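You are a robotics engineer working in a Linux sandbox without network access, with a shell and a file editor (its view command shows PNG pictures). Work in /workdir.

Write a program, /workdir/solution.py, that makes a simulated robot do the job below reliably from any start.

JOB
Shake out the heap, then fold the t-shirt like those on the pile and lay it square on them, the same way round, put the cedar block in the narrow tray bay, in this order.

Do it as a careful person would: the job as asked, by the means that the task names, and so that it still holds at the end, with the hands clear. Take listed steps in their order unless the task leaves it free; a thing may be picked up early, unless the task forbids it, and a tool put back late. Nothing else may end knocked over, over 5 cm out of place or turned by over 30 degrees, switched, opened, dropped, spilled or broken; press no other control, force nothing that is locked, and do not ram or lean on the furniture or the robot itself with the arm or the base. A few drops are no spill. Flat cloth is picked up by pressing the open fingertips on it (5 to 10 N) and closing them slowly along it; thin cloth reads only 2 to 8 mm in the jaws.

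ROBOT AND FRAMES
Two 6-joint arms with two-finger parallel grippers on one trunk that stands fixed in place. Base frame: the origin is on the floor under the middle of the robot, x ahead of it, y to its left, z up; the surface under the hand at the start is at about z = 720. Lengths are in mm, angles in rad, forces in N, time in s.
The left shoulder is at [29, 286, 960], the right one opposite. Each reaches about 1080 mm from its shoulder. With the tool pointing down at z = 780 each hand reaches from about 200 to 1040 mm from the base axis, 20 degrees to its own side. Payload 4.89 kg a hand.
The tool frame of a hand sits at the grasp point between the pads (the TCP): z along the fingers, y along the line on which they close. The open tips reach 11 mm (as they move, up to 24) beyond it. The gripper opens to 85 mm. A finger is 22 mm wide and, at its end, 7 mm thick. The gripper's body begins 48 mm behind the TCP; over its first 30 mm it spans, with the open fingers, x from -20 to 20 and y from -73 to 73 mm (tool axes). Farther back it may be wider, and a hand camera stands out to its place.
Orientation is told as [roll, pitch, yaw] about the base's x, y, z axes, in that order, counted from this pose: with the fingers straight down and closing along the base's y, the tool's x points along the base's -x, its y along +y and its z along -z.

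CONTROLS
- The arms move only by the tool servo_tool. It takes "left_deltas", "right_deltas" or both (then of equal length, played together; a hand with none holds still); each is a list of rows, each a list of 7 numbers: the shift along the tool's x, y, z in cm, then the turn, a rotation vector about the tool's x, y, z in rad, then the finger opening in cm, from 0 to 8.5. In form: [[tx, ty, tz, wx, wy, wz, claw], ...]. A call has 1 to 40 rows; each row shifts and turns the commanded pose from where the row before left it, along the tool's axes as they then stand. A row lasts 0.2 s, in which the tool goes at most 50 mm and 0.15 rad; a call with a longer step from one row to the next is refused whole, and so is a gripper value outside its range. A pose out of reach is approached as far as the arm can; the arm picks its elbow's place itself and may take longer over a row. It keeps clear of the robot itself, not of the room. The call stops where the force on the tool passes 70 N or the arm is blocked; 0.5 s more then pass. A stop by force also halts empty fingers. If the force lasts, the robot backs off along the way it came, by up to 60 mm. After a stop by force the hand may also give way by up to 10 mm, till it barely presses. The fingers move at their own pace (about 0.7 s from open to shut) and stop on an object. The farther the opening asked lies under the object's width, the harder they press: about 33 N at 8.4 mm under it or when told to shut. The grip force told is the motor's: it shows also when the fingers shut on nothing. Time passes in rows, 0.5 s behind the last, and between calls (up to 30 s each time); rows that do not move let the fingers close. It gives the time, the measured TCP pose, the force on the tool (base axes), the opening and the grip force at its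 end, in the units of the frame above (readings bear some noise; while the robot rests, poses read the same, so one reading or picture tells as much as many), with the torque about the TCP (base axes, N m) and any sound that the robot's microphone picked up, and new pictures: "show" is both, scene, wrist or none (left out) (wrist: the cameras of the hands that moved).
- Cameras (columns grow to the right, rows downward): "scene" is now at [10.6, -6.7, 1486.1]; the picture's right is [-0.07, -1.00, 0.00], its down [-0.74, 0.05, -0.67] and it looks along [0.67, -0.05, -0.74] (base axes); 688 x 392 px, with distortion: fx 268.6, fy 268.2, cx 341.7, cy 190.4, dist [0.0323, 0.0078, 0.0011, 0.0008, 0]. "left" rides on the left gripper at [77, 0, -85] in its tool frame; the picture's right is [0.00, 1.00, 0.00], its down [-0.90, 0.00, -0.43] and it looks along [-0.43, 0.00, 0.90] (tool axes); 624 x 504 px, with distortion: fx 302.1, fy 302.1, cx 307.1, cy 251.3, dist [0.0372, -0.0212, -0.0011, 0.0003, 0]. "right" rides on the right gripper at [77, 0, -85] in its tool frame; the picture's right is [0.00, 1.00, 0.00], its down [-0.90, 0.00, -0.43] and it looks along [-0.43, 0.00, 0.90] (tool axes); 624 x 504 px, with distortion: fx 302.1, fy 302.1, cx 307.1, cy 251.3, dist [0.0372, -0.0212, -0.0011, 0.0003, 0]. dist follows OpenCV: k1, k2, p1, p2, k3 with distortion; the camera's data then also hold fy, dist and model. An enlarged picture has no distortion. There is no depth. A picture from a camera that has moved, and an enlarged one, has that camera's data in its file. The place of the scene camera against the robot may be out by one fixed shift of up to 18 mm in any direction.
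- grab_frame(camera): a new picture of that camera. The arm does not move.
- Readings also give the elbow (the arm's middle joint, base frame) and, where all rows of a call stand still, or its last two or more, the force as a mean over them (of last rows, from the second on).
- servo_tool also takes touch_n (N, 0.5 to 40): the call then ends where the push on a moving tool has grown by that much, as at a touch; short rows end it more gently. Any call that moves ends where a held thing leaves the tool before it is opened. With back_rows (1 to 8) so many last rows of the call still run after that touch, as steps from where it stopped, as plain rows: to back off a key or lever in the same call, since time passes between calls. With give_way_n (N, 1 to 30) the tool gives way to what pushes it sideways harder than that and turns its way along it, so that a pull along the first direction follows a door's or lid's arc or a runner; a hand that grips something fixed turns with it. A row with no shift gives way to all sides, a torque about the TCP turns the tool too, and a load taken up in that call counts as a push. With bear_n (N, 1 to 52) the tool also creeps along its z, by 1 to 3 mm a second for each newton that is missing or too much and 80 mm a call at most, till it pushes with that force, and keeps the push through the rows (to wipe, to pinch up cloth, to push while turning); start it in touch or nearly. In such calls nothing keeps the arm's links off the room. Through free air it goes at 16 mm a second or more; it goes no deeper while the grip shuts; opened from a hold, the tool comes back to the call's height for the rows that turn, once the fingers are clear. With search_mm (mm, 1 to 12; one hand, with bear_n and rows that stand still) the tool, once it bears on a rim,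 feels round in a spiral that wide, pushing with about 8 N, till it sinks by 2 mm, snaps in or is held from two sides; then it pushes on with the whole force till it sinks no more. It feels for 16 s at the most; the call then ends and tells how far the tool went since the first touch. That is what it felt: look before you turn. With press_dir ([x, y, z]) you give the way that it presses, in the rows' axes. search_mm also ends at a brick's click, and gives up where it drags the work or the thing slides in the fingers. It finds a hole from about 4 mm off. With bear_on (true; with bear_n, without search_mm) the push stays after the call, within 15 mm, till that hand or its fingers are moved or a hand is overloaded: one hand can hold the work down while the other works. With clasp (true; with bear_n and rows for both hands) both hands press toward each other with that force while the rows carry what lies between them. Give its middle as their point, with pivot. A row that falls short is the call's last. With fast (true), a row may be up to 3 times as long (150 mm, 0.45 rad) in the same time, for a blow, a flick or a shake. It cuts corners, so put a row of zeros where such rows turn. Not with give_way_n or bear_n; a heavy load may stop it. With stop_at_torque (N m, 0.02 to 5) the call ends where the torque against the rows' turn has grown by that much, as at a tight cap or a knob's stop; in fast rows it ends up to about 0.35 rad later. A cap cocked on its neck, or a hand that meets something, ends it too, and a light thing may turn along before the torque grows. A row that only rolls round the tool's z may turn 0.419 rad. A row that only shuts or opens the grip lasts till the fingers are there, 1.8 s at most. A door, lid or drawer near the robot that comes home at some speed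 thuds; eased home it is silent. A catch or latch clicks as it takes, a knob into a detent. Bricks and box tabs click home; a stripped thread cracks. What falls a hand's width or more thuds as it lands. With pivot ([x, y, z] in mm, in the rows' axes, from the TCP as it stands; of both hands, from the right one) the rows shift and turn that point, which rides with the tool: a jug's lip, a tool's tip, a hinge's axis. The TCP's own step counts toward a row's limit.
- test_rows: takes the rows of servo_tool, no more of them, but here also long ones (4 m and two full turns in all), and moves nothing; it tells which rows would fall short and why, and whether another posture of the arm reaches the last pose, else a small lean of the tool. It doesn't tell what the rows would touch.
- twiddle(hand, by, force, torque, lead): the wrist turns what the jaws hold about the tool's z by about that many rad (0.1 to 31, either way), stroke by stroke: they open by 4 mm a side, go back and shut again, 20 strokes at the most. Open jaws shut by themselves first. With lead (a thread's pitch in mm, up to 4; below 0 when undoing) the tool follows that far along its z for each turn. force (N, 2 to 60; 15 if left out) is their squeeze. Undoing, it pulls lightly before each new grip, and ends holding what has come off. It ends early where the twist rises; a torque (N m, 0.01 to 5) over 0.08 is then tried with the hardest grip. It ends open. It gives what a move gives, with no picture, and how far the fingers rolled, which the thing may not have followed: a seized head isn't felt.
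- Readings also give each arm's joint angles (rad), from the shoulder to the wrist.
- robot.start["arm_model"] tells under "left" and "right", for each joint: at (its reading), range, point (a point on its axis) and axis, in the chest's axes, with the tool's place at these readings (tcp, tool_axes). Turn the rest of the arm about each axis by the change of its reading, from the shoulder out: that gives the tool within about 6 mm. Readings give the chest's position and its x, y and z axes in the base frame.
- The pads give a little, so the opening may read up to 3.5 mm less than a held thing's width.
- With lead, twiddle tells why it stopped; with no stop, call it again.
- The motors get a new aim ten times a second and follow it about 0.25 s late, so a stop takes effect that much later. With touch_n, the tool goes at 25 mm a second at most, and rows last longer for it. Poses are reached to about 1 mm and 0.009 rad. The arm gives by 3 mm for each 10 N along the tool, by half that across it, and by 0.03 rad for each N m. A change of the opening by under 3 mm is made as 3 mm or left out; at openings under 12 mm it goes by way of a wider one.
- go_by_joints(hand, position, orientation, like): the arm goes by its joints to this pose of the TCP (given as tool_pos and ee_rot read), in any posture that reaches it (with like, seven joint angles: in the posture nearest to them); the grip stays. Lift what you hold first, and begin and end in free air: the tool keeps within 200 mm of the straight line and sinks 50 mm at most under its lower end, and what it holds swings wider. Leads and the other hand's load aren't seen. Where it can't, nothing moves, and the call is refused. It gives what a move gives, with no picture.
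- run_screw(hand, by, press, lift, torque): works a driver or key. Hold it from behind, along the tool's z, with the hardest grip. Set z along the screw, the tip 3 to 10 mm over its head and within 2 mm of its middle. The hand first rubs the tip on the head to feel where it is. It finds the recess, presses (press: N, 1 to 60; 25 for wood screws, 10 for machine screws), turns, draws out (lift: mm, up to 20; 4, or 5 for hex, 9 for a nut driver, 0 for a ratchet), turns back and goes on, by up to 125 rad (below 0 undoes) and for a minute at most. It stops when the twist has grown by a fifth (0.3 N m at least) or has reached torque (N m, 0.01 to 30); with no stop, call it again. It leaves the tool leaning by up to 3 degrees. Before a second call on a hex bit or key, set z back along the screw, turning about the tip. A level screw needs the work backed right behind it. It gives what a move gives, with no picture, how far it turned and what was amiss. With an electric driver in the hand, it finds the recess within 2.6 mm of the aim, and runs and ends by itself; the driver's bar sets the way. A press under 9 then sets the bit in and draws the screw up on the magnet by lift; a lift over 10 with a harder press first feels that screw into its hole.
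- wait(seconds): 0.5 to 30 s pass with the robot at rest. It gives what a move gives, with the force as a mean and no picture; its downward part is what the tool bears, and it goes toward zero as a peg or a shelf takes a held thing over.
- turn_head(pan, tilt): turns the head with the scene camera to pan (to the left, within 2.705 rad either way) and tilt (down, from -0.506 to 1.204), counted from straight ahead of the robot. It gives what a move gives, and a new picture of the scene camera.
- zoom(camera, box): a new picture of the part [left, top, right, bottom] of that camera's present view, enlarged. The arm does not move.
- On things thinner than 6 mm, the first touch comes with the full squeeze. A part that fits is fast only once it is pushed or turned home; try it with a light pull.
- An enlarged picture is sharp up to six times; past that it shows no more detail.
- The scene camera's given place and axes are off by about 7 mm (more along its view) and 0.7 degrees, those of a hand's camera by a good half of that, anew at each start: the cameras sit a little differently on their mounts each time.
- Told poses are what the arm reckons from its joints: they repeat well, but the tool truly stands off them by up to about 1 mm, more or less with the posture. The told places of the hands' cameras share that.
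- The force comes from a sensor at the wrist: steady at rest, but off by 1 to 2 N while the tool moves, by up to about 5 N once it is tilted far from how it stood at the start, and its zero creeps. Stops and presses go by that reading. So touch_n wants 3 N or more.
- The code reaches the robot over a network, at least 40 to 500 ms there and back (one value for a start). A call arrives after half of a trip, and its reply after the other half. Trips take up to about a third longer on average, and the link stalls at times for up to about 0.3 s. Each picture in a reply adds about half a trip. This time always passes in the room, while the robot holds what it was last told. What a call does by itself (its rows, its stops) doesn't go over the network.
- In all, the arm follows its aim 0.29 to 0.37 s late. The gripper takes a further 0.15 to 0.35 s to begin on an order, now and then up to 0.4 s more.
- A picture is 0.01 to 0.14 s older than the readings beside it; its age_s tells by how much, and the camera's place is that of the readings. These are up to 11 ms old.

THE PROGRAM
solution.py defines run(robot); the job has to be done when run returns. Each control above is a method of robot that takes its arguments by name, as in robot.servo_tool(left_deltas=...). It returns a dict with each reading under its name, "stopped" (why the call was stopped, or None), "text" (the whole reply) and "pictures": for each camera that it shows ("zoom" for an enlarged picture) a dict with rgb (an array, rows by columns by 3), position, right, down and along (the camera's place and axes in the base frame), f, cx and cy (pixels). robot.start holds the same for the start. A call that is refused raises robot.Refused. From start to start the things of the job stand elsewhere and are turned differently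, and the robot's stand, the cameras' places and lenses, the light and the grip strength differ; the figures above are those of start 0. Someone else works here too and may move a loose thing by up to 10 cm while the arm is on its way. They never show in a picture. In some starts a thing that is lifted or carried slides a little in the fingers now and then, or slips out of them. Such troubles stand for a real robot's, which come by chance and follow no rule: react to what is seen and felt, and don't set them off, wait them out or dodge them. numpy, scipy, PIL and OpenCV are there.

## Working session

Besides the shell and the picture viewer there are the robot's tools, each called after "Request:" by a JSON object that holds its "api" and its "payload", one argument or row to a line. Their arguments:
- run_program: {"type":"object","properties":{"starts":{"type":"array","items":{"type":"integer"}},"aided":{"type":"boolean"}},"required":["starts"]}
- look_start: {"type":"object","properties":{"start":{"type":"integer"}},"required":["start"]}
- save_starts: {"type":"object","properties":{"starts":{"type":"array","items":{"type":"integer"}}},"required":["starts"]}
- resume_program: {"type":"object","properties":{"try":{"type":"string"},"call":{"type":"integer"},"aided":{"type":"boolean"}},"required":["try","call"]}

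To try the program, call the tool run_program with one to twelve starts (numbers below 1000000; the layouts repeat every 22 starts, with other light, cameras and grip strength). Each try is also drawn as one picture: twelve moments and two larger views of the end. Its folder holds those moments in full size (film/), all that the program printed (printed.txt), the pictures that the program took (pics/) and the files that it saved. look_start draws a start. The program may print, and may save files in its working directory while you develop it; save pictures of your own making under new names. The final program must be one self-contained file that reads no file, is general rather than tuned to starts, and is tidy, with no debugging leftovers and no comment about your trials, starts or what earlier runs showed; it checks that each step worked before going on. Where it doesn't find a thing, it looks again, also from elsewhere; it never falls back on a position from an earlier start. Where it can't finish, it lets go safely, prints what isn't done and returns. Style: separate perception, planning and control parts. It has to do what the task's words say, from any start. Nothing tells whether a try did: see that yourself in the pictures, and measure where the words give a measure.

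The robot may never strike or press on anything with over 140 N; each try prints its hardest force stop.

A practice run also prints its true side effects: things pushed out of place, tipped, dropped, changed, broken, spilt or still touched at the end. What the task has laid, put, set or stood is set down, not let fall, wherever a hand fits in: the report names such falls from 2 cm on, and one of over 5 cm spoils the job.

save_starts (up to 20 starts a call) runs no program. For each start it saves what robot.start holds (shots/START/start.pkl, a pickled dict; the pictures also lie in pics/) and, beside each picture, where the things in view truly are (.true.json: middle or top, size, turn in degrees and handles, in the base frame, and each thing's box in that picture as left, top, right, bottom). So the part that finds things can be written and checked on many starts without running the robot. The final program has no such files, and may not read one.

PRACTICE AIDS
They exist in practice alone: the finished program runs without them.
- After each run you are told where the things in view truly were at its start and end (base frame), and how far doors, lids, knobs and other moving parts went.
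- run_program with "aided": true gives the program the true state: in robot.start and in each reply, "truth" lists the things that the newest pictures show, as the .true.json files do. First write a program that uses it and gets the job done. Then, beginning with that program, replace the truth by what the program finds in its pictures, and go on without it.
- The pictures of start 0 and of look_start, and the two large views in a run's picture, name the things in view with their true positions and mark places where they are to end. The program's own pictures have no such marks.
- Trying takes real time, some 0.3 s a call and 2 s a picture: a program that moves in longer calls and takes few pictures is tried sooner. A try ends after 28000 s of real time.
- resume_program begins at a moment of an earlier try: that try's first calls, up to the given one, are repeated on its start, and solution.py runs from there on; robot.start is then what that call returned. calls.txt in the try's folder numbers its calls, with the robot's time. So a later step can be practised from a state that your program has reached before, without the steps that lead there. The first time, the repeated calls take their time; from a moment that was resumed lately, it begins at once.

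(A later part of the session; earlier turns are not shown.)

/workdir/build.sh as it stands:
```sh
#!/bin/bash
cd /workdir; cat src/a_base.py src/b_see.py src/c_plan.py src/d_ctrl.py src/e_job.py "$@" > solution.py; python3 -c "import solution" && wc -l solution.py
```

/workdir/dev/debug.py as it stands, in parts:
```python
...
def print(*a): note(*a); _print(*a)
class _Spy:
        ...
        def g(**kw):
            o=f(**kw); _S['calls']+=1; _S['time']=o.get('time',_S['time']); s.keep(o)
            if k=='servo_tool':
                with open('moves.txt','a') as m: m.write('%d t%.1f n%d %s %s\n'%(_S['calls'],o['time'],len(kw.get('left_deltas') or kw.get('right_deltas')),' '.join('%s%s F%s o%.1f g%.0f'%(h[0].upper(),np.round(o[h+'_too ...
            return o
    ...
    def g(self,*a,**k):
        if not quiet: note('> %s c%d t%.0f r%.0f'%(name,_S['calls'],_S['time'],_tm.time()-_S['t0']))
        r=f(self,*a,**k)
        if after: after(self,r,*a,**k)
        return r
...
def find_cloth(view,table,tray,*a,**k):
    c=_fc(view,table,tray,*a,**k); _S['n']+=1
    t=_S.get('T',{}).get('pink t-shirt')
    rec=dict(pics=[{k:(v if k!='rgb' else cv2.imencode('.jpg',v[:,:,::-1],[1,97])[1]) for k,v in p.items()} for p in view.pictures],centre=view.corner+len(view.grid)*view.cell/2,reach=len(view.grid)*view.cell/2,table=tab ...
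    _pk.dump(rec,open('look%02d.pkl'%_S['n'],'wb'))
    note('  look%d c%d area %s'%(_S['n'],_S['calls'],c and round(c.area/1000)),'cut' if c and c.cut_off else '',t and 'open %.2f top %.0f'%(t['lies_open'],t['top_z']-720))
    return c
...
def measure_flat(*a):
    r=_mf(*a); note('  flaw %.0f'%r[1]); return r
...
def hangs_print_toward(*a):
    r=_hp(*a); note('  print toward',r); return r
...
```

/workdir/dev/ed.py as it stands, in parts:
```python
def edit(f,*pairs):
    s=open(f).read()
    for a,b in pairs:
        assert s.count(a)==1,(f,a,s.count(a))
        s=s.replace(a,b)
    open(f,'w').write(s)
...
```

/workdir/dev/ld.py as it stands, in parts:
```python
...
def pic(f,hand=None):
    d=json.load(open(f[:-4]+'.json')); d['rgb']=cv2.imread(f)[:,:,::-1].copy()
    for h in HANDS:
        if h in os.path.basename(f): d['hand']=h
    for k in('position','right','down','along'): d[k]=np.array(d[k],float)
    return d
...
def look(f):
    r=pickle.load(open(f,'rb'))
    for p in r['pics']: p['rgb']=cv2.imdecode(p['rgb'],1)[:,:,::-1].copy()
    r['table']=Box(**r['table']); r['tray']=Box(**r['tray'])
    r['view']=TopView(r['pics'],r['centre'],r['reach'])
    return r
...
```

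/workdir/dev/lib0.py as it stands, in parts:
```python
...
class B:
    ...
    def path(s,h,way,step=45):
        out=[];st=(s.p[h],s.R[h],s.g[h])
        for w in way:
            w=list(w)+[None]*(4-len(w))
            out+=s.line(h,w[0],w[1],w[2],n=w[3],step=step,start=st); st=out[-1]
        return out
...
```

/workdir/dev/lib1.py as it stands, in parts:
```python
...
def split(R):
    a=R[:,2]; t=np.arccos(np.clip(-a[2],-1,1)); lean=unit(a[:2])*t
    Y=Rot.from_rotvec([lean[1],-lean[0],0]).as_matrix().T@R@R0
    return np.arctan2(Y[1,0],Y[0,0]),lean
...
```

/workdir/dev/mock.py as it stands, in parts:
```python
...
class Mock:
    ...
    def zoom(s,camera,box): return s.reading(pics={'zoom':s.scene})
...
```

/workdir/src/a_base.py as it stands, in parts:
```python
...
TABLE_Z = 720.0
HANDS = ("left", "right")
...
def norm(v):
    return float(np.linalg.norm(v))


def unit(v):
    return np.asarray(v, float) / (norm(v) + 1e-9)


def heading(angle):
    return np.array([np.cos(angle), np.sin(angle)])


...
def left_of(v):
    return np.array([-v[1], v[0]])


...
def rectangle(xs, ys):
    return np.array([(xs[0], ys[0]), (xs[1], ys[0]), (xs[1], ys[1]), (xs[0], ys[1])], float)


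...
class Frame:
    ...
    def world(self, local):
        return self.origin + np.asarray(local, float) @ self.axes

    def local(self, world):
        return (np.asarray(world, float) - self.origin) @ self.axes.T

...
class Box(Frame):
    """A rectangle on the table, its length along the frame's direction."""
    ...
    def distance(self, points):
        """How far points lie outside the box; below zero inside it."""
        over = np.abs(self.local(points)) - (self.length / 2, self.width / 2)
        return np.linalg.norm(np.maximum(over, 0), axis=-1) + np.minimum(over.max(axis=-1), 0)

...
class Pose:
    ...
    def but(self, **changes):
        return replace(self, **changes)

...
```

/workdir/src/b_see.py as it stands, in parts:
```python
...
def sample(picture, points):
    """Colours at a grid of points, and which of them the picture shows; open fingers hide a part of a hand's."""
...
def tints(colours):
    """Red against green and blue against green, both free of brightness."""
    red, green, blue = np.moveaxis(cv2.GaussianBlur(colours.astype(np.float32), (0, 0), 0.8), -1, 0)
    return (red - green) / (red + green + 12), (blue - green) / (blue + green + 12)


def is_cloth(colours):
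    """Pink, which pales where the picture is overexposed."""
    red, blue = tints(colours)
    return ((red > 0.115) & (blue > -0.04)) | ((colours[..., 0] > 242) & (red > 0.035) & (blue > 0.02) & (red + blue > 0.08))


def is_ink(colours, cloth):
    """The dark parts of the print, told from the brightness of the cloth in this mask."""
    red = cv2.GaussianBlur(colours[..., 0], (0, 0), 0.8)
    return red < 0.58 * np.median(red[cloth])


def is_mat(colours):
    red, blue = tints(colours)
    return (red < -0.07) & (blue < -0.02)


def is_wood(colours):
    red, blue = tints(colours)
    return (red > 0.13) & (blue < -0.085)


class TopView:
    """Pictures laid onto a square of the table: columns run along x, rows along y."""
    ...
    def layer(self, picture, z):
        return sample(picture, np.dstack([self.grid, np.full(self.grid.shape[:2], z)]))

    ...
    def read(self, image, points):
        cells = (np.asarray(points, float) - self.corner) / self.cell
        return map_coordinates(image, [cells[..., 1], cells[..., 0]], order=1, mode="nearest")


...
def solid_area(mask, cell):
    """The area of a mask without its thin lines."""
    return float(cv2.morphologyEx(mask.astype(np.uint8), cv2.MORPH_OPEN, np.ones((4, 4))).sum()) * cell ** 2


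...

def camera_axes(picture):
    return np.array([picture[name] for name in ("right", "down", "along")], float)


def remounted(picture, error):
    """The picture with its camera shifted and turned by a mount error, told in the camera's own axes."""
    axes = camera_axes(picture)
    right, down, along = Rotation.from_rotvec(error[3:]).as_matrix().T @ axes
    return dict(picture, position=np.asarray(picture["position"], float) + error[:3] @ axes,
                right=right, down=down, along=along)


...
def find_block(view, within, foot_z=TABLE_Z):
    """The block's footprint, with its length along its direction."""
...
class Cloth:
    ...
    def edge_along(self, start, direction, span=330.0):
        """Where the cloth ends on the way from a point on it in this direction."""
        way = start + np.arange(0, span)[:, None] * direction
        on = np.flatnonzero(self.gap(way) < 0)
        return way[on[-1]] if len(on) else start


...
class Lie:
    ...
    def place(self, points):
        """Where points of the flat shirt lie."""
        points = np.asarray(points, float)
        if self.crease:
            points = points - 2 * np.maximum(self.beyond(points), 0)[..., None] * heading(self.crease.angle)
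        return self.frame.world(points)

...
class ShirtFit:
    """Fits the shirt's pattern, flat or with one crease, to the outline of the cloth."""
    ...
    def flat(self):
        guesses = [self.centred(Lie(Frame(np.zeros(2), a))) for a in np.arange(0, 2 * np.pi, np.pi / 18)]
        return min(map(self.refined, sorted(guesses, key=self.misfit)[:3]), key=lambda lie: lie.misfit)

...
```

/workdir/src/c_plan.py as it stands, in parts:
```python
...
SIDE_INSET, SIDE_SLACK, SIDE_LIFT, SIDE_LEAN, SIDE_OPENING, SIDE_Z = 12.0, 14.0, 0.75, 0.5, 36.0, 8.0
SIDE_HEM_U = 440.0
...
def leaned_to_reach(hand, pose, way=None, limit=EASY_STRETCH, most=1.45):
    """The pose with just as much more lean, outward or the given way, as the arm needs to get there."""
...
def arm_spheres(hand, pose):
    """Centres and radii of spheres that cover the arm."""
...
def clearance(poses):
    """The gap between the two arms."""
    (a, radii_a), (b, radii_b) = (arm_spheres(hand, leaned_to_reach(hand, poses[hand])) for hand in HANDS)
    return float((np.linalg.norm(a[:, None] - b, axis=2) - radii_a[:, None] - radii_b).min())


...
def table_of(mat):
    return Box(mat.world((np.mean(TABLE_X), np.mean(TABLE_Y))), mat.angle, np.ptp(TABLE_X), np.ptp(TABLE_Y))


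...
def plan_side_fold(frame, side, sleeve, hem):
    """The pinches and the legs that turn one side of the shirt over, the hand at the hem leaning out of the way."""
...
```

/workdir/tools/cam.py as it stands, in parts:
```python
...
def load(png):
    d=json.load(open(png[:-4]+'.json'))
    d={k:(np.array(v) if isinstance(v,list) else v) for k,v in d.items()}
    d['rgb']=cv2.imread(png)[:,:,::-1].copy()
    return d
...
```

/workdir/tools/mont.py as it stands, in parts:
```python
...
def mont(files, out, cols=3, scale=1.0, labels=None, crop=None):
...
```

```bash
cd /workdir && cat dev/ed.py && cat > /tmp/e.py <<'E'
import sys; sys.path.insert(0,'dev')
from ed import *
edit('src/b_see.py',
('''    return (red < -0.07) & (blue < -0.02)
''','''    return (red + blue < -0.11) & (red < -0.02)
'''),
('''    return (red > 0.13) & (blue < -0.085)
''','''    return (red > 0.09) & (blue < -0.06)
'''),
('''def camera_axes(picture):''','''def grey_gains(pictures, mat):
    """The factors for red, green and blue that make the table beside the mat grey in one camera's pictures."""
    samples = []
    for picture in pictures:
        view = TopView([picture], mat.origin, 400, 4.0)
        colours, free = view.layer(picture, TABLE_Z)
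        beside = (table_of(mat).distance(view.grid) < -20) & (mat.distance(view.grid) > 20)
        samples += list(colours[free & beside & ~is_cloth(colours) & (colours.max(axis=2) < 250) & (colours.min(axis=2) > 40)] + 1.0)
    return np.clip(np.median([colour[0] / colour for colour in samples], axis=0), 0.7, 1.4) if len(samples) > 200 else np.ones(3)


def balanced(picture, gains):
    return dict(picture, rgb=np.clip(picture["rgb"] * gains + 0.5, 0, 255).astype(np.uint8))


def camera_axes(picture):'''))
E
python3 /tmp/e.py; cat > /tmp/t.py <<'E'
exec(open('dev/ld.py').read())
import re
ims=[]
for d in sorted(glob.glob('runs/01[3-9]_start*'),reverse=True):
    n=int(re.findall(r'start(\d+)',d)[0])
    if not os.path.exists(d+'/place.pkl'): continue
    P=pickle.load(open(d+'/place.pkl','rb'))
    if 'mat' not in P: continue
    mat=Box(**P['mat']); table=table_of(mat); G={}
    for hand in HANDS:
        fs=[f for f in sorted(glob.glob(d+f'/pics/*_{hand}.png')) if int(os.path.basename(f)[:3])>0][:3]
        G[hand]=grey_gains([remounted(pic(f),P['err'][hand]) for f in fs],mat)
    G['scene']=grey_gains([pic(d+'/pics/000_scene.png')],mat) if os.path.exists(d+'/pics/000_scene.png') else np.ones(3)
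    out=[]
    for f in sorted(glob.glob(d+'/pics/*.png')):
        if 'scene' in f or 'zoom' in f: continue
        j=json.load(open(f[:-4]+'.json'))
        if j['position'][2]>940: continue
        p=pic(f); p=balanced(remounted(p,P['err'][p['hand']]),G[p['hand']])
        c=p['position'][:2]+p['along'][:2]*190
        v=TopView([p],c,200,1.0); b=find_block(v,table)
        if b:
            col,_=v.layer(p,742); r,bl=tints(col); m=b.distance(v.grid)<-6
            out.append('%.0fx%.0f r%.0f b%.0f'%(b.length,b.width,100*np.percentile(r[m],5),100*np.percentile(bl[m],95)))
        else: out.append('NONE '+os.path.basename(f))
    print(d[5:],{k[0]:g[1:].round(2).tolist() for k,g in G.items()},out[:3])
E
python3 /tmp/t.py
```

```text
def edit(f,*pairs):
    s=open(f).read()
    for a,b in pairs:
        assert s.count(a)==1,(f,a,s.count(a))
        s=s.replace(a,b)
    open(f,'w').write(s)
def swap(f,start,end,new):
    s=open(f).read(); assert s.count(start)==1,(start,s.count(start)); i=s.index(start); j=s.index(end,i+1) if end else len(s)
    open(f,'w').write(s[:i]+new+s[j:])
018_start42 {'l': [1.02, 1.0], 'r': [1.02, 1.01], 's': [0.99, 0.96]} ['70x31 r16 b-6']
018_start34 {'l': [1.01, 1.01], 'r': [1.03, 1.05], 's': [1.02, 1.04]} ['70x30 r17 b-8', '70x30 r16 b-7']
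018_start32 {'l': [1.03, 1.03], 'r': [1.02, 1.04], 's': [0.98, 0.96]} ['70x29 r20 b-12', '69x29 r17 b-8']
018_start31 {'l': [0.99, 0.97], 'r': [1.05, 1.06], 's': [0.99, 0.99]} ['70x29 r19 b-10', '70x28 r17 b-8']
018_start30 {'l': [1.02, 1.03], 'r': [1.0, 0.99], 's': [1.0, 0.95]} []
018_start29 {'l': [1.01, 0.99], 'r': [1.02, 1.04], 's': [1.03, 1.06]} ['70x30 r19 b-10']
018_start28 {'l': [1.0, 1.03], 'r': [0.98, 0.99], 's': [1.02, 1.07]} ['69x29 r19 b-9']
018_start27 {'l': [0.98, 0.98], 'r': [0.88, 0.83], 's': [1.0, 1.03]} ['70x30 r16 b-7', '70x30 r15 b-7', '70x30 r16 b-7']
018_start26 {'l': [1.03, 1.03], 'r': [1.04, 1.04], 's': [1.03, 1.03]} ['70x30 r16 b-7']
018_start25 {'l': [1.04, 1.11], 'r': [1.01, 1.02], 's': [1.06, 1.08]} ['70x30 r17 b-9', '70x29 r15 b-7']
018_start24 {'l': [1.06, 1.09], 'r': [1.1, 1.14], 's': [1.02, 1.06]} ['65x28 r16 b-8', '67x28 r15 b-7']
018_start23 {'l': [1.02, 1.02], 'r': [1.01, 1.04], 's': [1.02, 1.03]} []
017_start7 {'l': [0.99, 0.97], 'r': [0.98, 0.96], 's': [1.0, 1.0]} []
016_start7 {'l': [0.99, 0.97], 'r': [0.98, 0.96], 's': [1.0, 1.0]} []
015_start7 {'l': [0.99, 0.97], 'r': [0.98, 0.96], 's': [1.0, 1.0]} []
014_start9 {'l': [1.06, 1.06], 'r': [1.08, 1.1], 's': [1.03, 1.03]} ['70x29 r19 b-11', '70x28 r17 b-8']
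014_start7 {'l': [0.99, 0.97], 'r': [0.98, 0.96], 's': [1.04, 1.06]} ['70x29 r18 b-9']
014_start5 {'l': [1.08, 1.12], 'r': [1.04, 1.05], 's': [1.04, 1.05]} ['69x31 r16 b-7']
014_start3 {'l': [0.98, 1.01], 'r': [1.01, 1.03], 's': [1.0, 1.03]} ['70x30 r16 b-9', '70x30 r15 b-7']
014_start20 {'l': [1.0, 0.99], 'r': [0.99, 0.99], 's': [1.01, 0.99]} []
014_start19 {'l': [1.03, 1.08], 'r': [0.99, 1.02], 's': [0.98, 0.98]} ['70x30 r17 b-9', '69x30 r16 b-7', '69x30 r16 b-7']
014_start17 {'l': [1.01, 0.98], 'r': [1.02, 0.98], 's': [0.94, 0.84]} ['70x30 r17 b-8']
014_start15 {'l': [1.04, 1.09], 'r': [1.02, 1.06], 's': [1.06, 1.1]} ['68x30 r16 b-7']
014_start13 {'l': [0.99, 0.99], 'r': [1.02, 1.0], 's': [1.01, 0.98]} ['71x30 r15 b-7']
014_start11 {'l': [1.05, 1.11], 'r': [1.03, 1.09], 's': [1.02, 1.07]} ['70x30 r17 b-7']
014_start1 {'l': [0.99, 0.97], 'r': [1.01, 1.01], 's': [1.0, 0.99]} ['70x30 r19 b-11']
014_start0 {'l': [0.98, 0.97], 'r': [1.0, 1.01], 's': [1.01, 1.02]} ['70x30 r16 b-7']
013_start8 {'l': [1.07, 1.12], 'r': [1.03, 1.05], 's': [1.07, 1.12]} []
013_start6 {'l': [1.0, 0.97], 'r': [1.0, 0.96], 's': [1.0, 0.99]} ['69x29 r16 b-8']
013_start5 {'l': [1.08, 1.12], 'r': [1.04, 1.05], 's': [1.04, 1.05]} []
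013_start4 {'l': [0.97, 0.97], 'r': [0.99, 1.01], 's': [1.01, 1.05]} []
013_start3 {'l': [0.98, 1.01], 'r': [1.01, 1.03], 's': [1.0, 1.03]} []
013_start20 {'l': [1.0, 0.99], 'r': [0.99, 0.99], 's': [1.01, 0.99]} []
013_start2 {'l': [1.0, 1.02], 'r': [1.01, 1.06], 's': [0.96, 0.95]} ['69x30 r16 b-8', '69x29 r16 b-7']
013_start18 {'l': [1.04, 1.06], 'r': [1.01, 1.0], 's': [1.08, 1.13]} []
013_start16 {'l': [1.05, 1.07], 'r': [1.02, 1.04], 's': [1.05, 1.09]} []
013_start13 {'l': [0.99, 0.99], 'r': [1.02, 1.0], 's': [1.01, 0.98]} []
013_start1 {'l': [0.99, 0.97], 'r': [1.01, 1.01], 's': [1.0, 0.99]} []
013_start0 {'l': [0.98, 0.97], 'r': [1.0, 1.01], 's': [1.01, 1.02]} []
```

```bash
cd /workdir && grep -n -A12 "fold_side" runs/018_start23/log.txt | head -30; tail -22 runs/018_start23/moves.txt | cut -c1-420; grep -n "work" runs/018_start23/log.txt; sed -n '/^13[0-9]/p' runs/018_start23/calls.txt | cut -c1-300
```

```text
67:> fold_side c134 t297 r2435
68-  pinch {'r': (3.2, [556.0, 320.0], 0.3), 'l': (6.5, [897.0, 297.0], 0.0)}
69-this attempt at the shirt ends: a hand fell short of its pose
70-> put_down c142 t320 r2598
71-> return_tray c142 t320 r2598
72-this attempt at the shirt ends: a hand fell short of its pose
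73-> put_down c143 t322 r2600
74-> return_tray c143 t322 r2600
75-not done: the shirt is not on the pile, and the block is not in the bay
76-the hands stay short of their rest: a hand fell short of its pose
77-end c144 t323 r2602
117 t264.2 n18 L[621, 252, 1159] F[0.4, 0.0, 0.2] o85.3 g0 R[652, 2, 1161] F[-0.4, -0.4, -0.1] o85.3 g0 
120 t268.4 n15 L[472, 56, 812] F[0.9, -0.2, 0.2] o36.4 g0 R[778, -12, 811] F[-1.0, 0.2, -0.1] o36.0 g0 
121 t270.1 n5 L[474, 55, 745] F[0.2, 0.0, 5.9] o36.7 g0 R[778, -14, 745] F[-0.8, -0.1, 4.2] o36.4 g0 
122 t271.6 n1 L[475, 55, 746] F[0.7, 0.4, 7.7] o4.0 g38 R[779, -13, 746] F[-0.7, 0.2, 5.7] o4.3 g39 
123 t276.3 n20 L[808, 263, 1225] F[2.1, -1.5, 0.6] o4.0 g39 R[743, -45, 1226] F[-1.0, 1.1, 0.4] o4.0 g38 
124 t277.7 n3 L[809, 271, 1226] F[2.3, -3.7, 1.0] o4.0 g39 R[742, -54, 1225] F[-0.7, 2.3, 0.2] o4.0 g38 stopped in row 2 (right hand): the force on the tool changed by as much as was asked; the 
125 t278.6 n1 L[808, 268, 1225] F[2.5, -2.4, 0.2] o4.0 g39 R[742, -50, 1225] F[-1.5, 1.8, 0.4] o4.0 g39 
126 t281.1 n8 L[808, 268, 1226] F[1.9, -1.8, 0.5] o4.0 g39 R[743, -50, 1226] F[-1.4, 1.5, 0.2] o4.0 g39 
129 t286.2 n20 L[551, 320, 754] F[2.6, -2.3, 1.9] o4.0 g39 R[487, 1, 752] F[-2.6, 2.7, 0.4] o4.0 g39 
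130 t287.7 n1 L[551, 320, 753] F[2.8, -1.4, 1.9] o25.9 g0 R[487, 0, 752] F[-2.6, 1.2, 1.1] o25.9 g0 
131 t289.6 n2 L[528, 326, 822] F[2.6, -1.6, 1.8] o25.9 g0 R[463, 5, 822] F[-2.2, 1.3, 1.0] o25.9 g0 
132 t296.7 n31 L[734, 239, 1160] F[0.5, -1.1, 0.3] o85.3 g0 R[759, -8, 1161] F[-1.4, 0.1, -0.4] o85.3 g0 
135 t302.2 n16 L[896, 298, 815] F[0.5, -0.4, 0.5] o36.7 g0 R[556, 321, 815] F[-1.0, 0.3, 0.1] o36.4 g0 
136 t304.1 n5 L[897, 296, 747] F[-1.4, -1.3, 9.2] o37.1 g1 R[556, 320, 746] F[-0.6, -0.4, 3.9] o36.7 g1 
137 t305.6 n1 L[897, 296, 747] F[-1.2, -0.1, 8.4] o35.6 g1 R[556, 320, 746] F[-0.6, -0.4, 6.1] o36.7 g1 
138 t311.2 n1 L[898, 296, 748] F[0.5, -1.1, 9.0] o6.5 g13 R[556, 320, 747] F[-2.3, -2.0, 7.9] o3.2 g38 
139 t314.5 n12 L[874, 150, 750] F[0.4, 0.5, 5.4] o6.1 g11 R[532, 221, 749] F[-2.6, 0.4, 5.8] o2.9 g39 
140 t316.9 n1 L[874, 150, 751] F[1.3, 1.1, 2.5] o25.9 g0 R[532, 221, 752] F[-1.4, -0.1, 3.8] o26.3 g0 
141 t318.6 n2 L[871, 136, 777] F[1.4, 0.9, 0.5] o25.9 g0 R[521, 208, 771] F[-1.3, 1.5, 0.0] o25.9 g0 right hand out of reach, approached as far as the arm can: row 1 (row 1: the arm would meet the other arm; short by 5.0 mm and 0.0 rad)
142 t320.4 n20 L[871, 134, 804] F[0.2, 0.4, 0.1] o25.9 g0 R[521, 208, 777] F[-1.5, 0.9, -0.1] o25.9 g0 right hand out of reach, approached as far as the arm can: row 1 (row 1: the arm would meet the other arm; short by 25.0 mm and 0.0 rad)
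143 t321.9 n20 L[871, 134, 818] F[0.7, 0.7, 0.5] o85.3 g0 R[521, 208, 789] F[-2.4, 0.5, -0.3] o85.3 g0 right hand out of reach, approached as far as the arm can: row 1 (row 1: the arm would meet the other arm; short by 14.0 mm and 0.0 rad)
144 t322.8 n14 L[871, 134, 830] F[1.4, 1.4, 0.3] o85.3 g0 R[521, 208, 791] F[-2.4, 1.1, 0.0] o85.3 g0 right hand out of reach, approached as far as the arm can: row 1 (row 1: the arm would meet the other arm; short by 39.0 mm and 0.0 rad)
3:  cal {'left': [-3.9, -1.9, -5.4, -3.4, -1.9, -3.3], 'right': [1.7, -2.2, 3.9, -1.8, 1.8, -4.7]} mat [698.  58.] 396 366 work [973.  69.] 2.94
130 287.7 s servo_tool
131 289.6 s servo_tool
132 296.7 s servo_tool
133 296.8 s grab_frame
134 297.0 s grab_frame
135 302.2 s servo_tool
136 304.1 s servo_tool
137 305.6 s servo_tool
138 311.2 s servo_tool
139 314.5 s servo_tool
```

```bash
cd /workdir && grep -h "would\|short" runs/018_start34/moves.txt | cut -c1-520 | head -8; grep work runs/018_start34/log.txt; grep -l "would meet" runs/01[0-9]*/moves.txt; grep -h -o "would meet[^;.]*" runs/01[0-9]*/moves.txt | sort | uniq -c; cat dev/mockall.sh; sed -n 1,200p dev/mock.py
```

```text
72 t158.7 n20 L[459, 294, 798] F[1.5, 0.2, 0.5] o4.3 g33 R[443, -47, 782] F[2.5, -1.4, 1.4] o3.5 g33 left hand out of reach, approached as far as the arm can: row 19 (row 19: the arm would meet the robot's body; short by 23.0 mm and 0.0 rad)
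74 t161.3 n2 L[456, 294, 800] F[1.7, 1.3, 0.8] o49.7 g0 R[418, -47, 806] F[2.4, -2.3, 2.2] o50.0 g0 left hand out of reach, approached as far as the arm can: row 1 (row 1: the arm would meet the robot's body; short by 32.0 mm and 0.0 rad)
100 t223.6 n20 L[460, 300, 801] F[1.0, -0.4, 0.6] o3.5 g33 R[444, -54, 782] F[3.4, 0.3, 1.9] o1.9 g32 left hand out of reach, approached as far as the arm can: row 19 (row 19: the arm would meet the robot's body; short by 25.0 mm and 0.0 rad)
102 t226.4 n2 L[458, 301, 803] F[1.7, 1.6, 0.5] o50.0 g0 R[419, -54, 806] F[2.9, -2.4, 1.7] o50.0 g0 left hand out of reach, approached as far as the arm can: row 1 (row 1: the arm would meet the robot's body; short by 32.0 mm and 0.0 rad)
115 t254.6 n20 L[458, 294, 799] F[1.8, -0.5, 0.7] o3.2 g32 R[443, -48, 781] F[2.6, 0.4, 2.1] o2.7 g33 left hand out of reach, approached as far as the arm can: row 19 (row 19: the arm would meet the robot's body; short by 23.0 mm and 0.0 rad)
117 t257.4 n2 L[457, 295, 800] F[1.7, 1.9, 1.0] o50.5 g0 R[418, -48, 806] F[1.9, -2.3, 0.9] o50.5 g0 left hand out of reach, approached as far as the arm can: row 1 (row 1: the arm would meet the robot's body; short by 34.0 mm and 0.0 rad)
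143 t312.3 n20 L[460, 298, 800] F[1.8, -0.1, 0.3] o3.5 g33 R[443, -48, 782] F[1.9, -1.2, 1.0] o3.5 g32 left hand out of reach, approached as far as the arm can: row 19 (row 19: the arm would meet the robot's body; short by 24.0 mm and 0.0 rad)
145 t315.1 n2 L[458, 298, 802] F[1.4, 1.2, 0.8] o50.5 g0 R[418, -49, 806] F[2.3, -3.7, 1.7] o49.7 g0 left hand out of reach, approached as far as the arm can: row 1 (row 1: the arm would meet the robot's body; short by 32.0 mm and 0.0 rad)
  cal {'left': [0.9, -5.1, 8.4, 1.0, -0.9, -1.9], 'right': [6.3, 2.4, 5.7, 3.5, 5.5, 0.7]} mat [583. 148.] 395 365 work [873. 123.] 3.14
runs/013_start1/moves.txt
runs/018_start23/moves.txt
runs/018_start34/moves.txt
      6 would meet the other arm
     12 would meet the robot's body
#!/bin/bash
cd /workdir
(timeout 560 python3 dev/mock.py 0 1 2 3 4 5 6 7 8 9 10 > /tmp/m1.txt 2>&1 &  timeout 560 python3 dev/mock.py 11 12 13 14 15 16 17 18 19 20 21 > /tmp/m2.txt 2>&1; wait); cat /tmp/m1.txt /tmp/m2.txt | cut -c1-300 | uniq | tail -80
import sys,pickle,json,time,traceback
exec(''.join(open(f'src/{n}.py').read() for n in('a_base','b_see','c_plan','d_ctrl','e_job')))
class Mock:
    class Refused(Exception): pass
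    def __init__(s,n):
        st=pickle.load(open(f'shots/{n}/start.pkl','rb')); T={t['name']:t for c in('scene','left','right') for t in json.load(open(f'shots/{n}/pics/000_{c}.true.json'))['things']}
        s.start=st; v=TopView([st['pictures']['scene']],(600,0),1000,4.0)
        mat=find_mat(v); hp=find_heap_and_pile(v,mat); m=mat.facing(angle_of(hp[1]-mat.origin)+np.pi/2); s.mat=Box(m.origin,m.angle,390,360)
        bay=T['narrow tray bay']; a=np.radians(bay['yaw']+90); s.tray=Box(np.array(bay['top'][:2])+143*heading(a),a,*TRAY_SIZE)
        b=T['cedar block']; s.blk=Box(np.array(b['centre'][:2]),np.radians(b['yaw']),70,30); s.blkz=720
        s.pile=Box(s.tray.world((25,0)),a,244,215); s.cloth=[Box(np.array(T['pink t-shirt']['centre'][:2]),0.3,190,180).corners()]
        s.p={h:np.array(st[h+'_tool_pos'],float) for h in HANDS}; s.R={h:Rotation.from_euler('xyz',st[h+'_ee_rot']).as_matrix()@FINGERS_DOWN for h in HANDS}
        s.g={h:85. for h in HANDS}; s.t=0; s.taut=490; s.scene=dict(st['pictures']['scene']); s.warn={}; s.tag=''; s.carry=None; s.drag=None; s.tray0=s.tray
        rng=np.random.default_rng(n); s.err={h:rng.normal(0,1,6)*[3,3,3,.006,.006,.006] for h in HANDS}
    def reading(s,stopped=None,pics=None):
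        r=dict(time=s.t,stopped=stopped,text='',pictures=pics or {})
        for h in HANDS:
            low=s.p[h][2]+22.5*s.R[h][2,2]-11*abs(s.R[h][2,0])
            r.update({h+'_tool_pos':s.p[h].tolist(),h+'_ee_rot':Rotation.from_matrix(s.R[h]@FINGERS_DOWN).as_euler('xyz').tolist(),h+'_opening':max(s.g[h],4.) if not(s.carry and s.carry[0]==h) else 68.,h+'_finger_force':20,h+'_ft_force':[0,0,max(0,(721.5-low)*3.3)]})
        return r
    def flag(s,k,v): k=s.tag+':'+k; s.warn[k]=max(s.warn.get(k,-1e9),round(float(v),2))
    def servo_tool(s,left_deltas=None,right_deltas=None,fast=False,touch_n=None,**kw):
        D={h:d for h,d in(('left',left_deltas),('right',right_deltas)) if d}; n=len(next(iter(D.values()))); assert 1<=n<=40 and all(len(d)==n for d in D.values())
        for k in range(n):
            for h,d in D.items():
                r=np.array(d[k]); assert norm(r[:3])<=(15 if fast else 5) and norm(r[3:6])<=(.45 if fast else .15) and 0<=r[6]<=8.5,(s.tag,r)
                s.p[h]=s.p[h]+s.R[h]@r[:3]*10; s.R[h]=s.R[h]@Rotation.from_rotvec(r[3:6]).as_matrix(); s.g[h]=r[6]*10
                if h in GRAB and s.g[h]<66 and norm(s.p[h][:2]-s.blk.origin)<25 and s.p[h][2]<750 and not s.carry: s.carry=(h,s.R[h].T@(at_height(s.blk.origin,s.blkz)-s.p[h]),s.R[h].T@at_height(heading(s.blk.angle),0))
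                if h=='right':
                    me=Frame(s.p[h][:2].copy(),angle_of(s.R[h][:2,1]))
                    if s.g[h]<3 and s.p[h][2]<755 and norm(me.origin-s.tray.world(TRAY_HOLD))<12 and not s.drag: s.drag=me
                    if s.drag and s.g[h]>5: s.drag=None
                    if s.drag:
                        s.tray=s.tray.carried(s.drag,me); s.pile=s.pile.carried(s.drag,me); s.drag=me
                        if (v:=table_of(s.mat).distance(s.tray.corners()).max())>40: s.flag('overhang',v)
                        for q in s.cloth+[s.blk.corners()]:
                            if (v:=8-s.tray.distance(outline_points(q,10)).min())>0: s.flag('trayhit',v)
                if s.carry and s.carry[0]==h:
                    if s.g[h]>71: s.carry=None
                    else: q=s.p[h]+s.R[h]@s.carry[1]; s.blk=Box(q[:2],angle_of(s.R[h]@s.carry[2]),70,30); s.blkz=q[2]
            P={h:Pose.from_axes(s.p[h],s.R[h],s.g[h],bearing(h,s.p[h])) for h in HANDS}; s.t+=.2
            for h in D:
                if (v:=stretch(h,P[h].point,P[h].lean))>813: s.flag(h[0]+' reach',v)
                nrm=wrist_points(h,P[h].point,P[h].lean)[3]
                roll=np.arctan2(-(s.R[h][:,0]@nrm),s.R[h][:,1]@nrm)
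                if abs(roll)>2.95: s.flag(h[0]+' roll',abs(roll))
                if (v:=abs(s.R[h][:,2]@nrm))>.93: s.flag(h[0]+' singular',v)
                c,rad=arm_spheres(h,P[h]); L=s.mat.local(c[:,:2])
                if (v:=(720-c[:,2]+rad)[table_of(s.mat).distance(c[:,:2])<20].max(initial=-99))>0: s.flag(h[0]+' table',v)
                if (v:=(TABLE_Y[0]-L[:,1]+rad).max())>-5: s.flag(h[0]+' wall',v)
                if (v:=(L[:,0]+rad-TABLE_X[1]).max())>-15: s.flag(h[0]+' backwall',v)
                if (v:=np.minimum(L[:,0]+rad-215,c[:,2]+rad-1478).max())>-3 and (v:=5-shelf_gap(h,P[h].point,P[h].lean,s.mat))>0: s.flag(h[0]+' shelf',v)
                tip=s.p[h]+22*s.R[h][:,2]
                if tip[2]<745 and s.blk.distance(tip[:2])<22 and h not in GRAB: s.flag(h[0]+' block',22-s.blk.distance(tip[:2]))
                if tip[2]<740 and s.tray.distance(tip[:2])<22 and h not in GRAB and s.tag!='slide_tray': s.flag(h[0]+' tray',22-s.tray.distance(tip[:2]))
            if (v:=clearance(P))<0: s.flag('arms',-v)
            if touch_n and len(D)==2 and norm(s.p['left']-s.p['right'])>s.taut: return s.reading('touch')
            if touch_n and s.carry and s.blkz<(724.5 if s.tray.distance(s.blk.origin)<0 else 720.5): return s.reading('touch')
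        s.t+=.8; return s.reading()
    def render(s,c,true):
        im=np.full(c['rgb'].shape,150,np.uint8)
        def poly(xy,z,col,t=0):
            q=outline_points(np.asarray(xy),10); q=np.c_[q,np.full(len(q),z)]; q=q[(q-true['position'])@true['along']>30]
            if len(q)<3: return
            u=(np.clip(project(true,q),-3000,3000)*16).astype(np.int32)
            cv2.polylines(im,[u],True,col,t,cv2.LINE_AA,4) if t else cv2.fillPoly(im,[u],col,cv2.LINE_AA,4)
        poly(s.mat.corners(),720,(85,120,100)); poly(s.tray.corners(-2),736,(230,230,230),2); poly(s.tray.world(rectangle((-173,-114),(-120,120))),736,(230,230,230),2)
        poly(s.pile.corners(),757,(200,120,140)); poly(s.pile.world(rectangle((-100,-60),(-35,35))),757,(60,60,60))
        for z in np.arange(0,23,2): poly(s.blk.corners(),s.blkz+z,(150,90,60))
        for p in s.cloth: poly(p,723,(200,120,140))
        return dict(c,rgb=im)
    def grab_frame(s,camera):
        if camera=='scene': return s.reading(pics={'scene':s.render(s.scene,s.scene)})
        R=s.R[camera]; c=dict(s.start['pictures'][camera],position=s.p[camera]+R@[77,0,-85],right=R@[0,1,0],down=R@unit([-.9,0,-.43]),along=R@unit([-.43,0,.9]))
        return s.reading(pics={camera:s.render(c,remounted(c,s.err[camera]))})
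    def turn_head(s,pan,tilt): return s.grab_frame('scene')
    def zoom(s,camera,box): return s.reading(pics={'zoom':s.scene})
    def wait(s,seconds): s.t+=seconds; return s.reading()
GRAB=set()
def hook(cls,name,before=None,after=None):
    if not hasattr(cls,name): return
    f=getattr(cls,name)
    def g(self,*a,**k):
        old=M.tag; M.tag=name; SEQ.append(name[:9]); before and before(self,*a,**k); r=f(self,*a,**k); after and after(self,*a,**k); M.tag=old; return r
    setattr(cls,name,g)
def setc(*p): M.cloth=[x for x in p if x is not None]
exec(open('dev/mockhooks.py').read())
for n in map(int,sys.argv[1:]):
    M=Mock(n); SEQ=[]; GRAB.clear(); t0=time.time()
    try: run(M)
    except Exception: print(traceback.format_exc()[-250:])
    print(n,'t=%.0f cpu=%.0f'%(M.t,time.time()-t0),'last',SEQ[-1:],len(SEQ),M.warn,'blk',M.tray.local(M.blk.origin).round(),'tray',(M.tray.origin-M.tray0.origin).round(),flush=True)
```

```bash
cd /workdir && cat > /tmp/t.py <<'E'
exec(open('dev/ld.py').read())
r=look('runs/018_start23/look11.pkl'); cloth=find_cloth(r['view'],r['table'],r['tray'])
frame=measure_flat(cloth,ShirtFit(cloth).flat().frame)[0]; print(frame)
side=-1
out = side * left_of(heading(frame.angle))
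edges = [cloth.edge_along(frame.world((u, 0)), out) for u in range(80, 171, 5)]
tip = max(edges, key=lambda xy: xy @ out - 0.25 * abs(frame.local(xy)[0] - 140))
sleeve = tip + (SIDE_INSET + 6) * unit(cloth.points[np.linalg.norm(cloth.points - tip, axis=1) < 40].mean(axis=0) - tip)
hem = cloth.edge_along(frame.world((SIDE_HEM_U, 0)), out) - SIDE_INSET * out
poses, legs = plan_side_fold(frame, side, sleeve, hem)
print(poses); print([round(clearance(l)) for l in [poses]+legs])
e=legs[-1]; print(e)
pickle.dump({h:p.__dict__ for h,p in e.items()},open('/tmp/jam.pkl','wb'))
def who(P):
    (a, ra), (b, rb) = (arm_spheres(hand, leaned_to_reach(hand, P[hand])) for hand in HANDS)
    D=np.linalg.norm(a[:, None] - b, axis=2) - ra[:, None] - rb; i,j=np.unravel_index(D.argmin(),D.shape); return round(D.min()),i//9,i%9,j//9,j%9,a[i].round(),b[j].round()
for L,R in (((874,150,750),(532,221,749)),((871, 136, 777),(521, 208, 771)),((871, 134, 804),(521, 208, 777)),((871, 134, 818),(521, 208, 789)),((871, 134, 830),(521, 208, 791))):
    print(who({'left':e['left'].but(point=np.array(L,float),opening=26),'right':e['right'].but(point=np.array(R,float),opening=26)}))
E
python3 /tmp/t.py; grep -h "would meet" runs/013_start1/moves.txt | cut -c1-330; grep -B3 -h "would meet" runs/013_start1/moves.txt | head -5 | cut -c1-200
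```

```text
Frame(origin=array([963.48250458,  93.07224369]), angle=np.float64(2.97941550767624))
{'right': Pose(point=array([556.26249679, 320.81330278, 744.74579328]), yaw=np.float64(-0.16217714591355303), lean=array([ 0.29606343, -0.04844015]), opening=36.0), 'left': Pose(point=array([897.08696183, 296.79378488, 742.5       ]), yaw=np.float64(-0.1621771459135529), lean=array([ 0., -0.]), opening=36.0)}
[45, 40, 36, 32, 29, 26, 24, 23, 23, 24, 26, 29, 33]
{'left': Pose(point=array([873.27986785, 151.28618717, 747.74560764]), yaw=np.float64(-0.1621771459135529), lean=array([0.08073358, 0.49343904]), opening=0.0), 'right': Pose(point=array([531.74589517, 218.81020275, 746.78215418]), yaw=np.float64(-0.16217714591355303), lean=array([0.37679701, 0.44499889]), opening=0.0)}
(30, np.int64(0), np.int64(8), np.int64(4), np.int64(0), array([ 404.,  170., 1097.]), array([435., 107., 976.]))
(21, np.int64(0), np.int64(8), np.int64(4), np.int64(0), array([ 398.,  165., 1104.]), array([424.,  94., 998.]))
(25, np.int64(0), np.int64(8), np.int64(4), np.int64(0), array([ 394.,  166., 1114.]), array([ 424.,   94., 1004.]))
(20, np.int64(0), np.int64(8), np.int64(4), np.int64(0), array([ 392.,  166., 1119.]), array([ 424.,   94., 1016.]))
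(22, np.int64(0), np.int64(8), np.int64(4), np.int64(0), array([ 390.,  167., 1123.]), array([ 424.,   94., 1018.]))
100 t231.4 n26 L[830, 184, 1201] F[-1.7, 0.3, 0.4] o3.1 g27 R[482, 251, 1200] F[2.0, -1.8, -0.8] o3.1 g27 left hand out of reach, approached as far as the arm can: row 14 (row 14: the arm would meet the other arm; short by 4.0 mm and 0.052 rad)
102 t233.9 n2 R[482, 251, 1201] F[0.2, -1.3, -0.6] o25.9 g0 right hand out of reach, approached as far as the arm can: row 1 (row 1: the arm would meet the other arm; short by 35.0 mm and 0.052 rad)
95 t223.4 n3 L[812, 291, 1221] F[-1.2, -1.4, -0.1] o3.5 g26 R[743, -68, 1219] F[1.4, 1.5, -1.3] o3.1 g27 stopped in row 3 (right hand): the force on the tool changed by as much as was asked; the 
96 t224.4 n1 L[811, 286, 1220] F[-0.8, 0.1, 0.2] o3.5 g27 R[744, -64, 1218] F[0.3, 0.7, -2.0] o3.1 g27 
97 t226.9 n8 L[811, 286, 1219] F[-0.2, 0.0, -0.6] o3.5 g27 R[744, -64, 1218] F[0.7, 0.9, -2.0] o3.1 g26 
100 t231.4 n26 L[830, 184, 1201] F[-1.7, 0.3, 0.4] o3.1 g27 R[482, 251, 1200] F[2.0, -1.8, -0.8] o3.1 g27 left hand out of reach, approached as far as the arm can: row 14 (row 14: the arm would meet t
101 t232.9 n1 R[482, 251, 1201] F[0.4, -1.1, -0.9] o25.9 g0 
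```

```bash
cd /workdir && ls runs/018_start29/pics | grep zoom | grep png; cat > /tmp/t.py <<'E'
exec(open('dev/ld.py').read())
fs=sorted(glob.glob('runs/018_start29/pics/*zoom.png'))[:6]
ims=[cv2.resize(cv2.imread(f),None,fx=0.7,fy=0.7) for f in fs]
print([i.shape for i in ims])
H=min(i.shape[0] for i in ims); W=min(i.shape[1] for i in ims)
mont([i[:H,:W].copy() for i in ims],'v/l.png',3,1.0,[os.path.basename(f) for f in fs])
E
python3 /tmp/t.py
```

```text
090_zoom.png
107_zoom.png
124_zoom.png
140_zoom.png
158_zoom.png
190_zoom.png
221_zoom.png
251_zoom.png
281_zoom.png
311_zoom.png
[(272, 482, 3), (272, 482, 3), (272, 482, 3), (272, 482, 3), (272, 482, 3), (272, 482, 3)]
```

View /workdir/v/l.png

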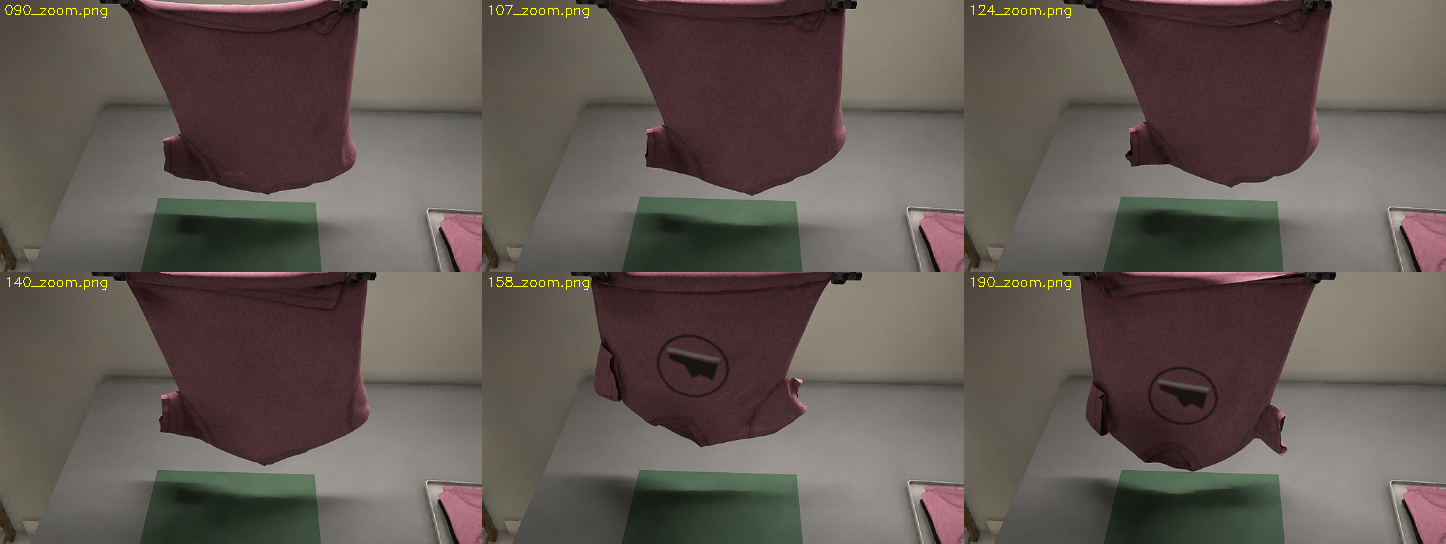

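```bash
cd /workdir && cat > /tmp/t.py <<'E'
exec(open('dev/ld.py').read())
import re
def cases(d):
    mv={int(l.split()[0]):l for l in open(d+'/moves.txt')}
    calls=[l.split() for l in open(d+'/calls.txt')]
    zc=[int(c[0]) for c in calls if c[-1]=='zoom']
    fs=sorted(glob.glob(d+'/pics/*zoom.png'))
    P=pickle.load(open(d+'/place.pkl','rb')); ahead=P['ahead']
    for c,f in zip(zc,fs):
        l=mv[max(k for k in mv if k<c)]
        L,R=[np.array(eval(x),float)+20*np.r_[ahead*np.sin(.7),-np.cos(.7)] for x in re.findall(r'[LR](\[[^\]]*\])',l)[:2]]
        yield f,pic(f),L,R,Box(**P['mat'])
if __name__=='__main__':
  ims=[];labs=[]
  for f,p,left,right,mat in list(cases('runs/018_start29'))[:6]:
    across, drop = np.meshgrid(np.arange(-200, 200, 2.0), np.arange(0, 500, 2.0))
    points = (left + right) / 2 + across[..., None] * unit(left - right) - drop[..., None] * np.array([0, 0, 1])
    col=sample(p,points)[0]; im=col[:,:,::-1].copy()
    w=col[85:180,50:150]; cl=binary_fill_holes(is_cloth(w)); ink=cl&is_ink(w,cl)
    im[85:180,50:150][ink]=(0,255,255); im[85:180,50:150][~cl]=(255,0,0); cv2.rectangle(im,(50,85),(150,180),(255,255,255),1)
    ims.append(im); labs.append(str(hangs_print_toward(p,left,right)))
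  mont(ims,'v/l.png',6,1.0,labs)
E
cp /tmp/t.py dev/t_hang.py; python3 /tmp/t.py; grep -n "print toward\|span" runs/018_start29/log.txt | head -14
```

```text
17:  span 549
24:  span 380
31:  span 331
32:  print toward True
39:  span 351
40:  print toward True
47:  span 333
48:  print toward True
55:  span 354
56:  print toward False
60:  span 362
67:  span 456
74:  span 339
75:  print toward True
```

View /workdir/v/l.png

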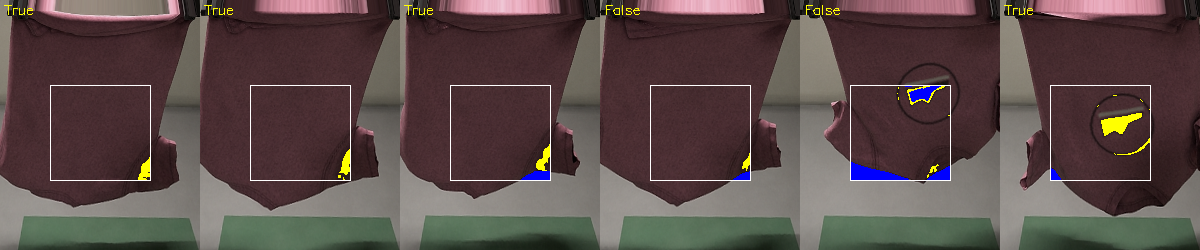

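```bash
cd /workdir && cat > /tmp/t.py <<'E'
src=open('dev/t_hang.py').read(); exec(src[:src.index("if __name__")])
def area(picture,left,right):
    across, drop = np.meshgrid(np.arange(-170, 170, 2.0), np.arange(80, 420, 2.0))
    points = (left + right) / 2 + across[..., None] * unit(left - right) - drop[..., None] * np.array([0, 0, 1])
    colours = sample(picture, points)[0]
    cloth = binary_fill_holes(is_cloth(colours)); red=tints(colours)[0]
    ink=cloth & is_ink(colours, cloth) & (red < 0.6*np.median(red[cloth]))
    im=colours[:,:,::-1].copy(); im[ink]=(0,255,255)
    return solid_area(ink,2.0),im
res=[]
for d in sorted(glob.glob('runs/01[348]_start*')):
    if not os.path.exists(d+'/pics/000_scene.png'): continue
    try:
        for f,p,left,right,mat in cases(d):
            p=balanced(p,grey_gains([pic(d+'/pics/000_scene.png')],mat))
            a,im=area(p,left,right); res.append((a,f,im,hangs_print_toward(p,left,right)))
    except Exception as e: print(d,e)
res.sort(key=lambda r:r[0]); print([(int(r[0]),int(r[3])) for r in res])
sel=[r for r in res if r[0]<900]+[r for r in res if r[0]>=900][:8]
mont([cv2.resize(r[2],None,fx=.7,fy=.7) for r in sel],'v/l.png',12,1.0,['%d'%r[0] for r in sel])
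E
python3 /tmp/t.py
```

```text
[(0, 0), (0, 0), (0, 0), (0, 0), (0, 0), (0, 1), (0, 1), (0, 0), (0, 0), (0, 1), (0, 1), (0, 1), (0, 0), (0, 0), (0, 0), (0, 0), (0, 0), (0, 0), (0, 0), (0, 0), (0, 0), (0, 0), (0, 0), (0, 0), (0, 0), (0, 0), (0, 0), (0, 1), (0, 1), (0, 1), (0, 0), (0, 0), (0, 0), (340, 1), (556, 1), (752, 1), (772, 1), (772, 1), (820, 1), (828, 1), (960, 1), (1056, 1), (1108, 1), (1116, 1), (1124, 1), (1128, 1), (1160, 1), (1208, 1), (1212, 1), (1220, 1), (1220, 1), (1224, 1), (1224, 0), (1228, 1), (1240, 1), (1240, 1), (1248, 1), (1256, 1), (1256, 1), (1260, 1), (1260, 1), (1268, 1), (1268, 1), (1280, 1), (1284, 1), (1284, 1), (1284, 1), (1288, 1), (1304, 1), (1304, 1), (1308, 1), (1312, 1), (1312, 1), (1320, 1), (1328, 1), (1332, 1), (1340, 1), (1340, 1), (1344, 1), (1352, 1), (1352, 1), (1356, 1), (1356, 1), (1360, 1), (1364, 0), (1368, 1), (1388, 1), (1392, 1), (1396, 1), (1396, 1), (1400, 1), (1404, 1), (1428, 1), (1436, 1), (1436, 1), (1444, 1), (1448, 1), (1456, 1), (1484, 1), (1492, 1), (1536, 1), (1552, 1), (1560, 1), (1572, 1), (1584, 1), (1604, 1), (1784, 1)]
```

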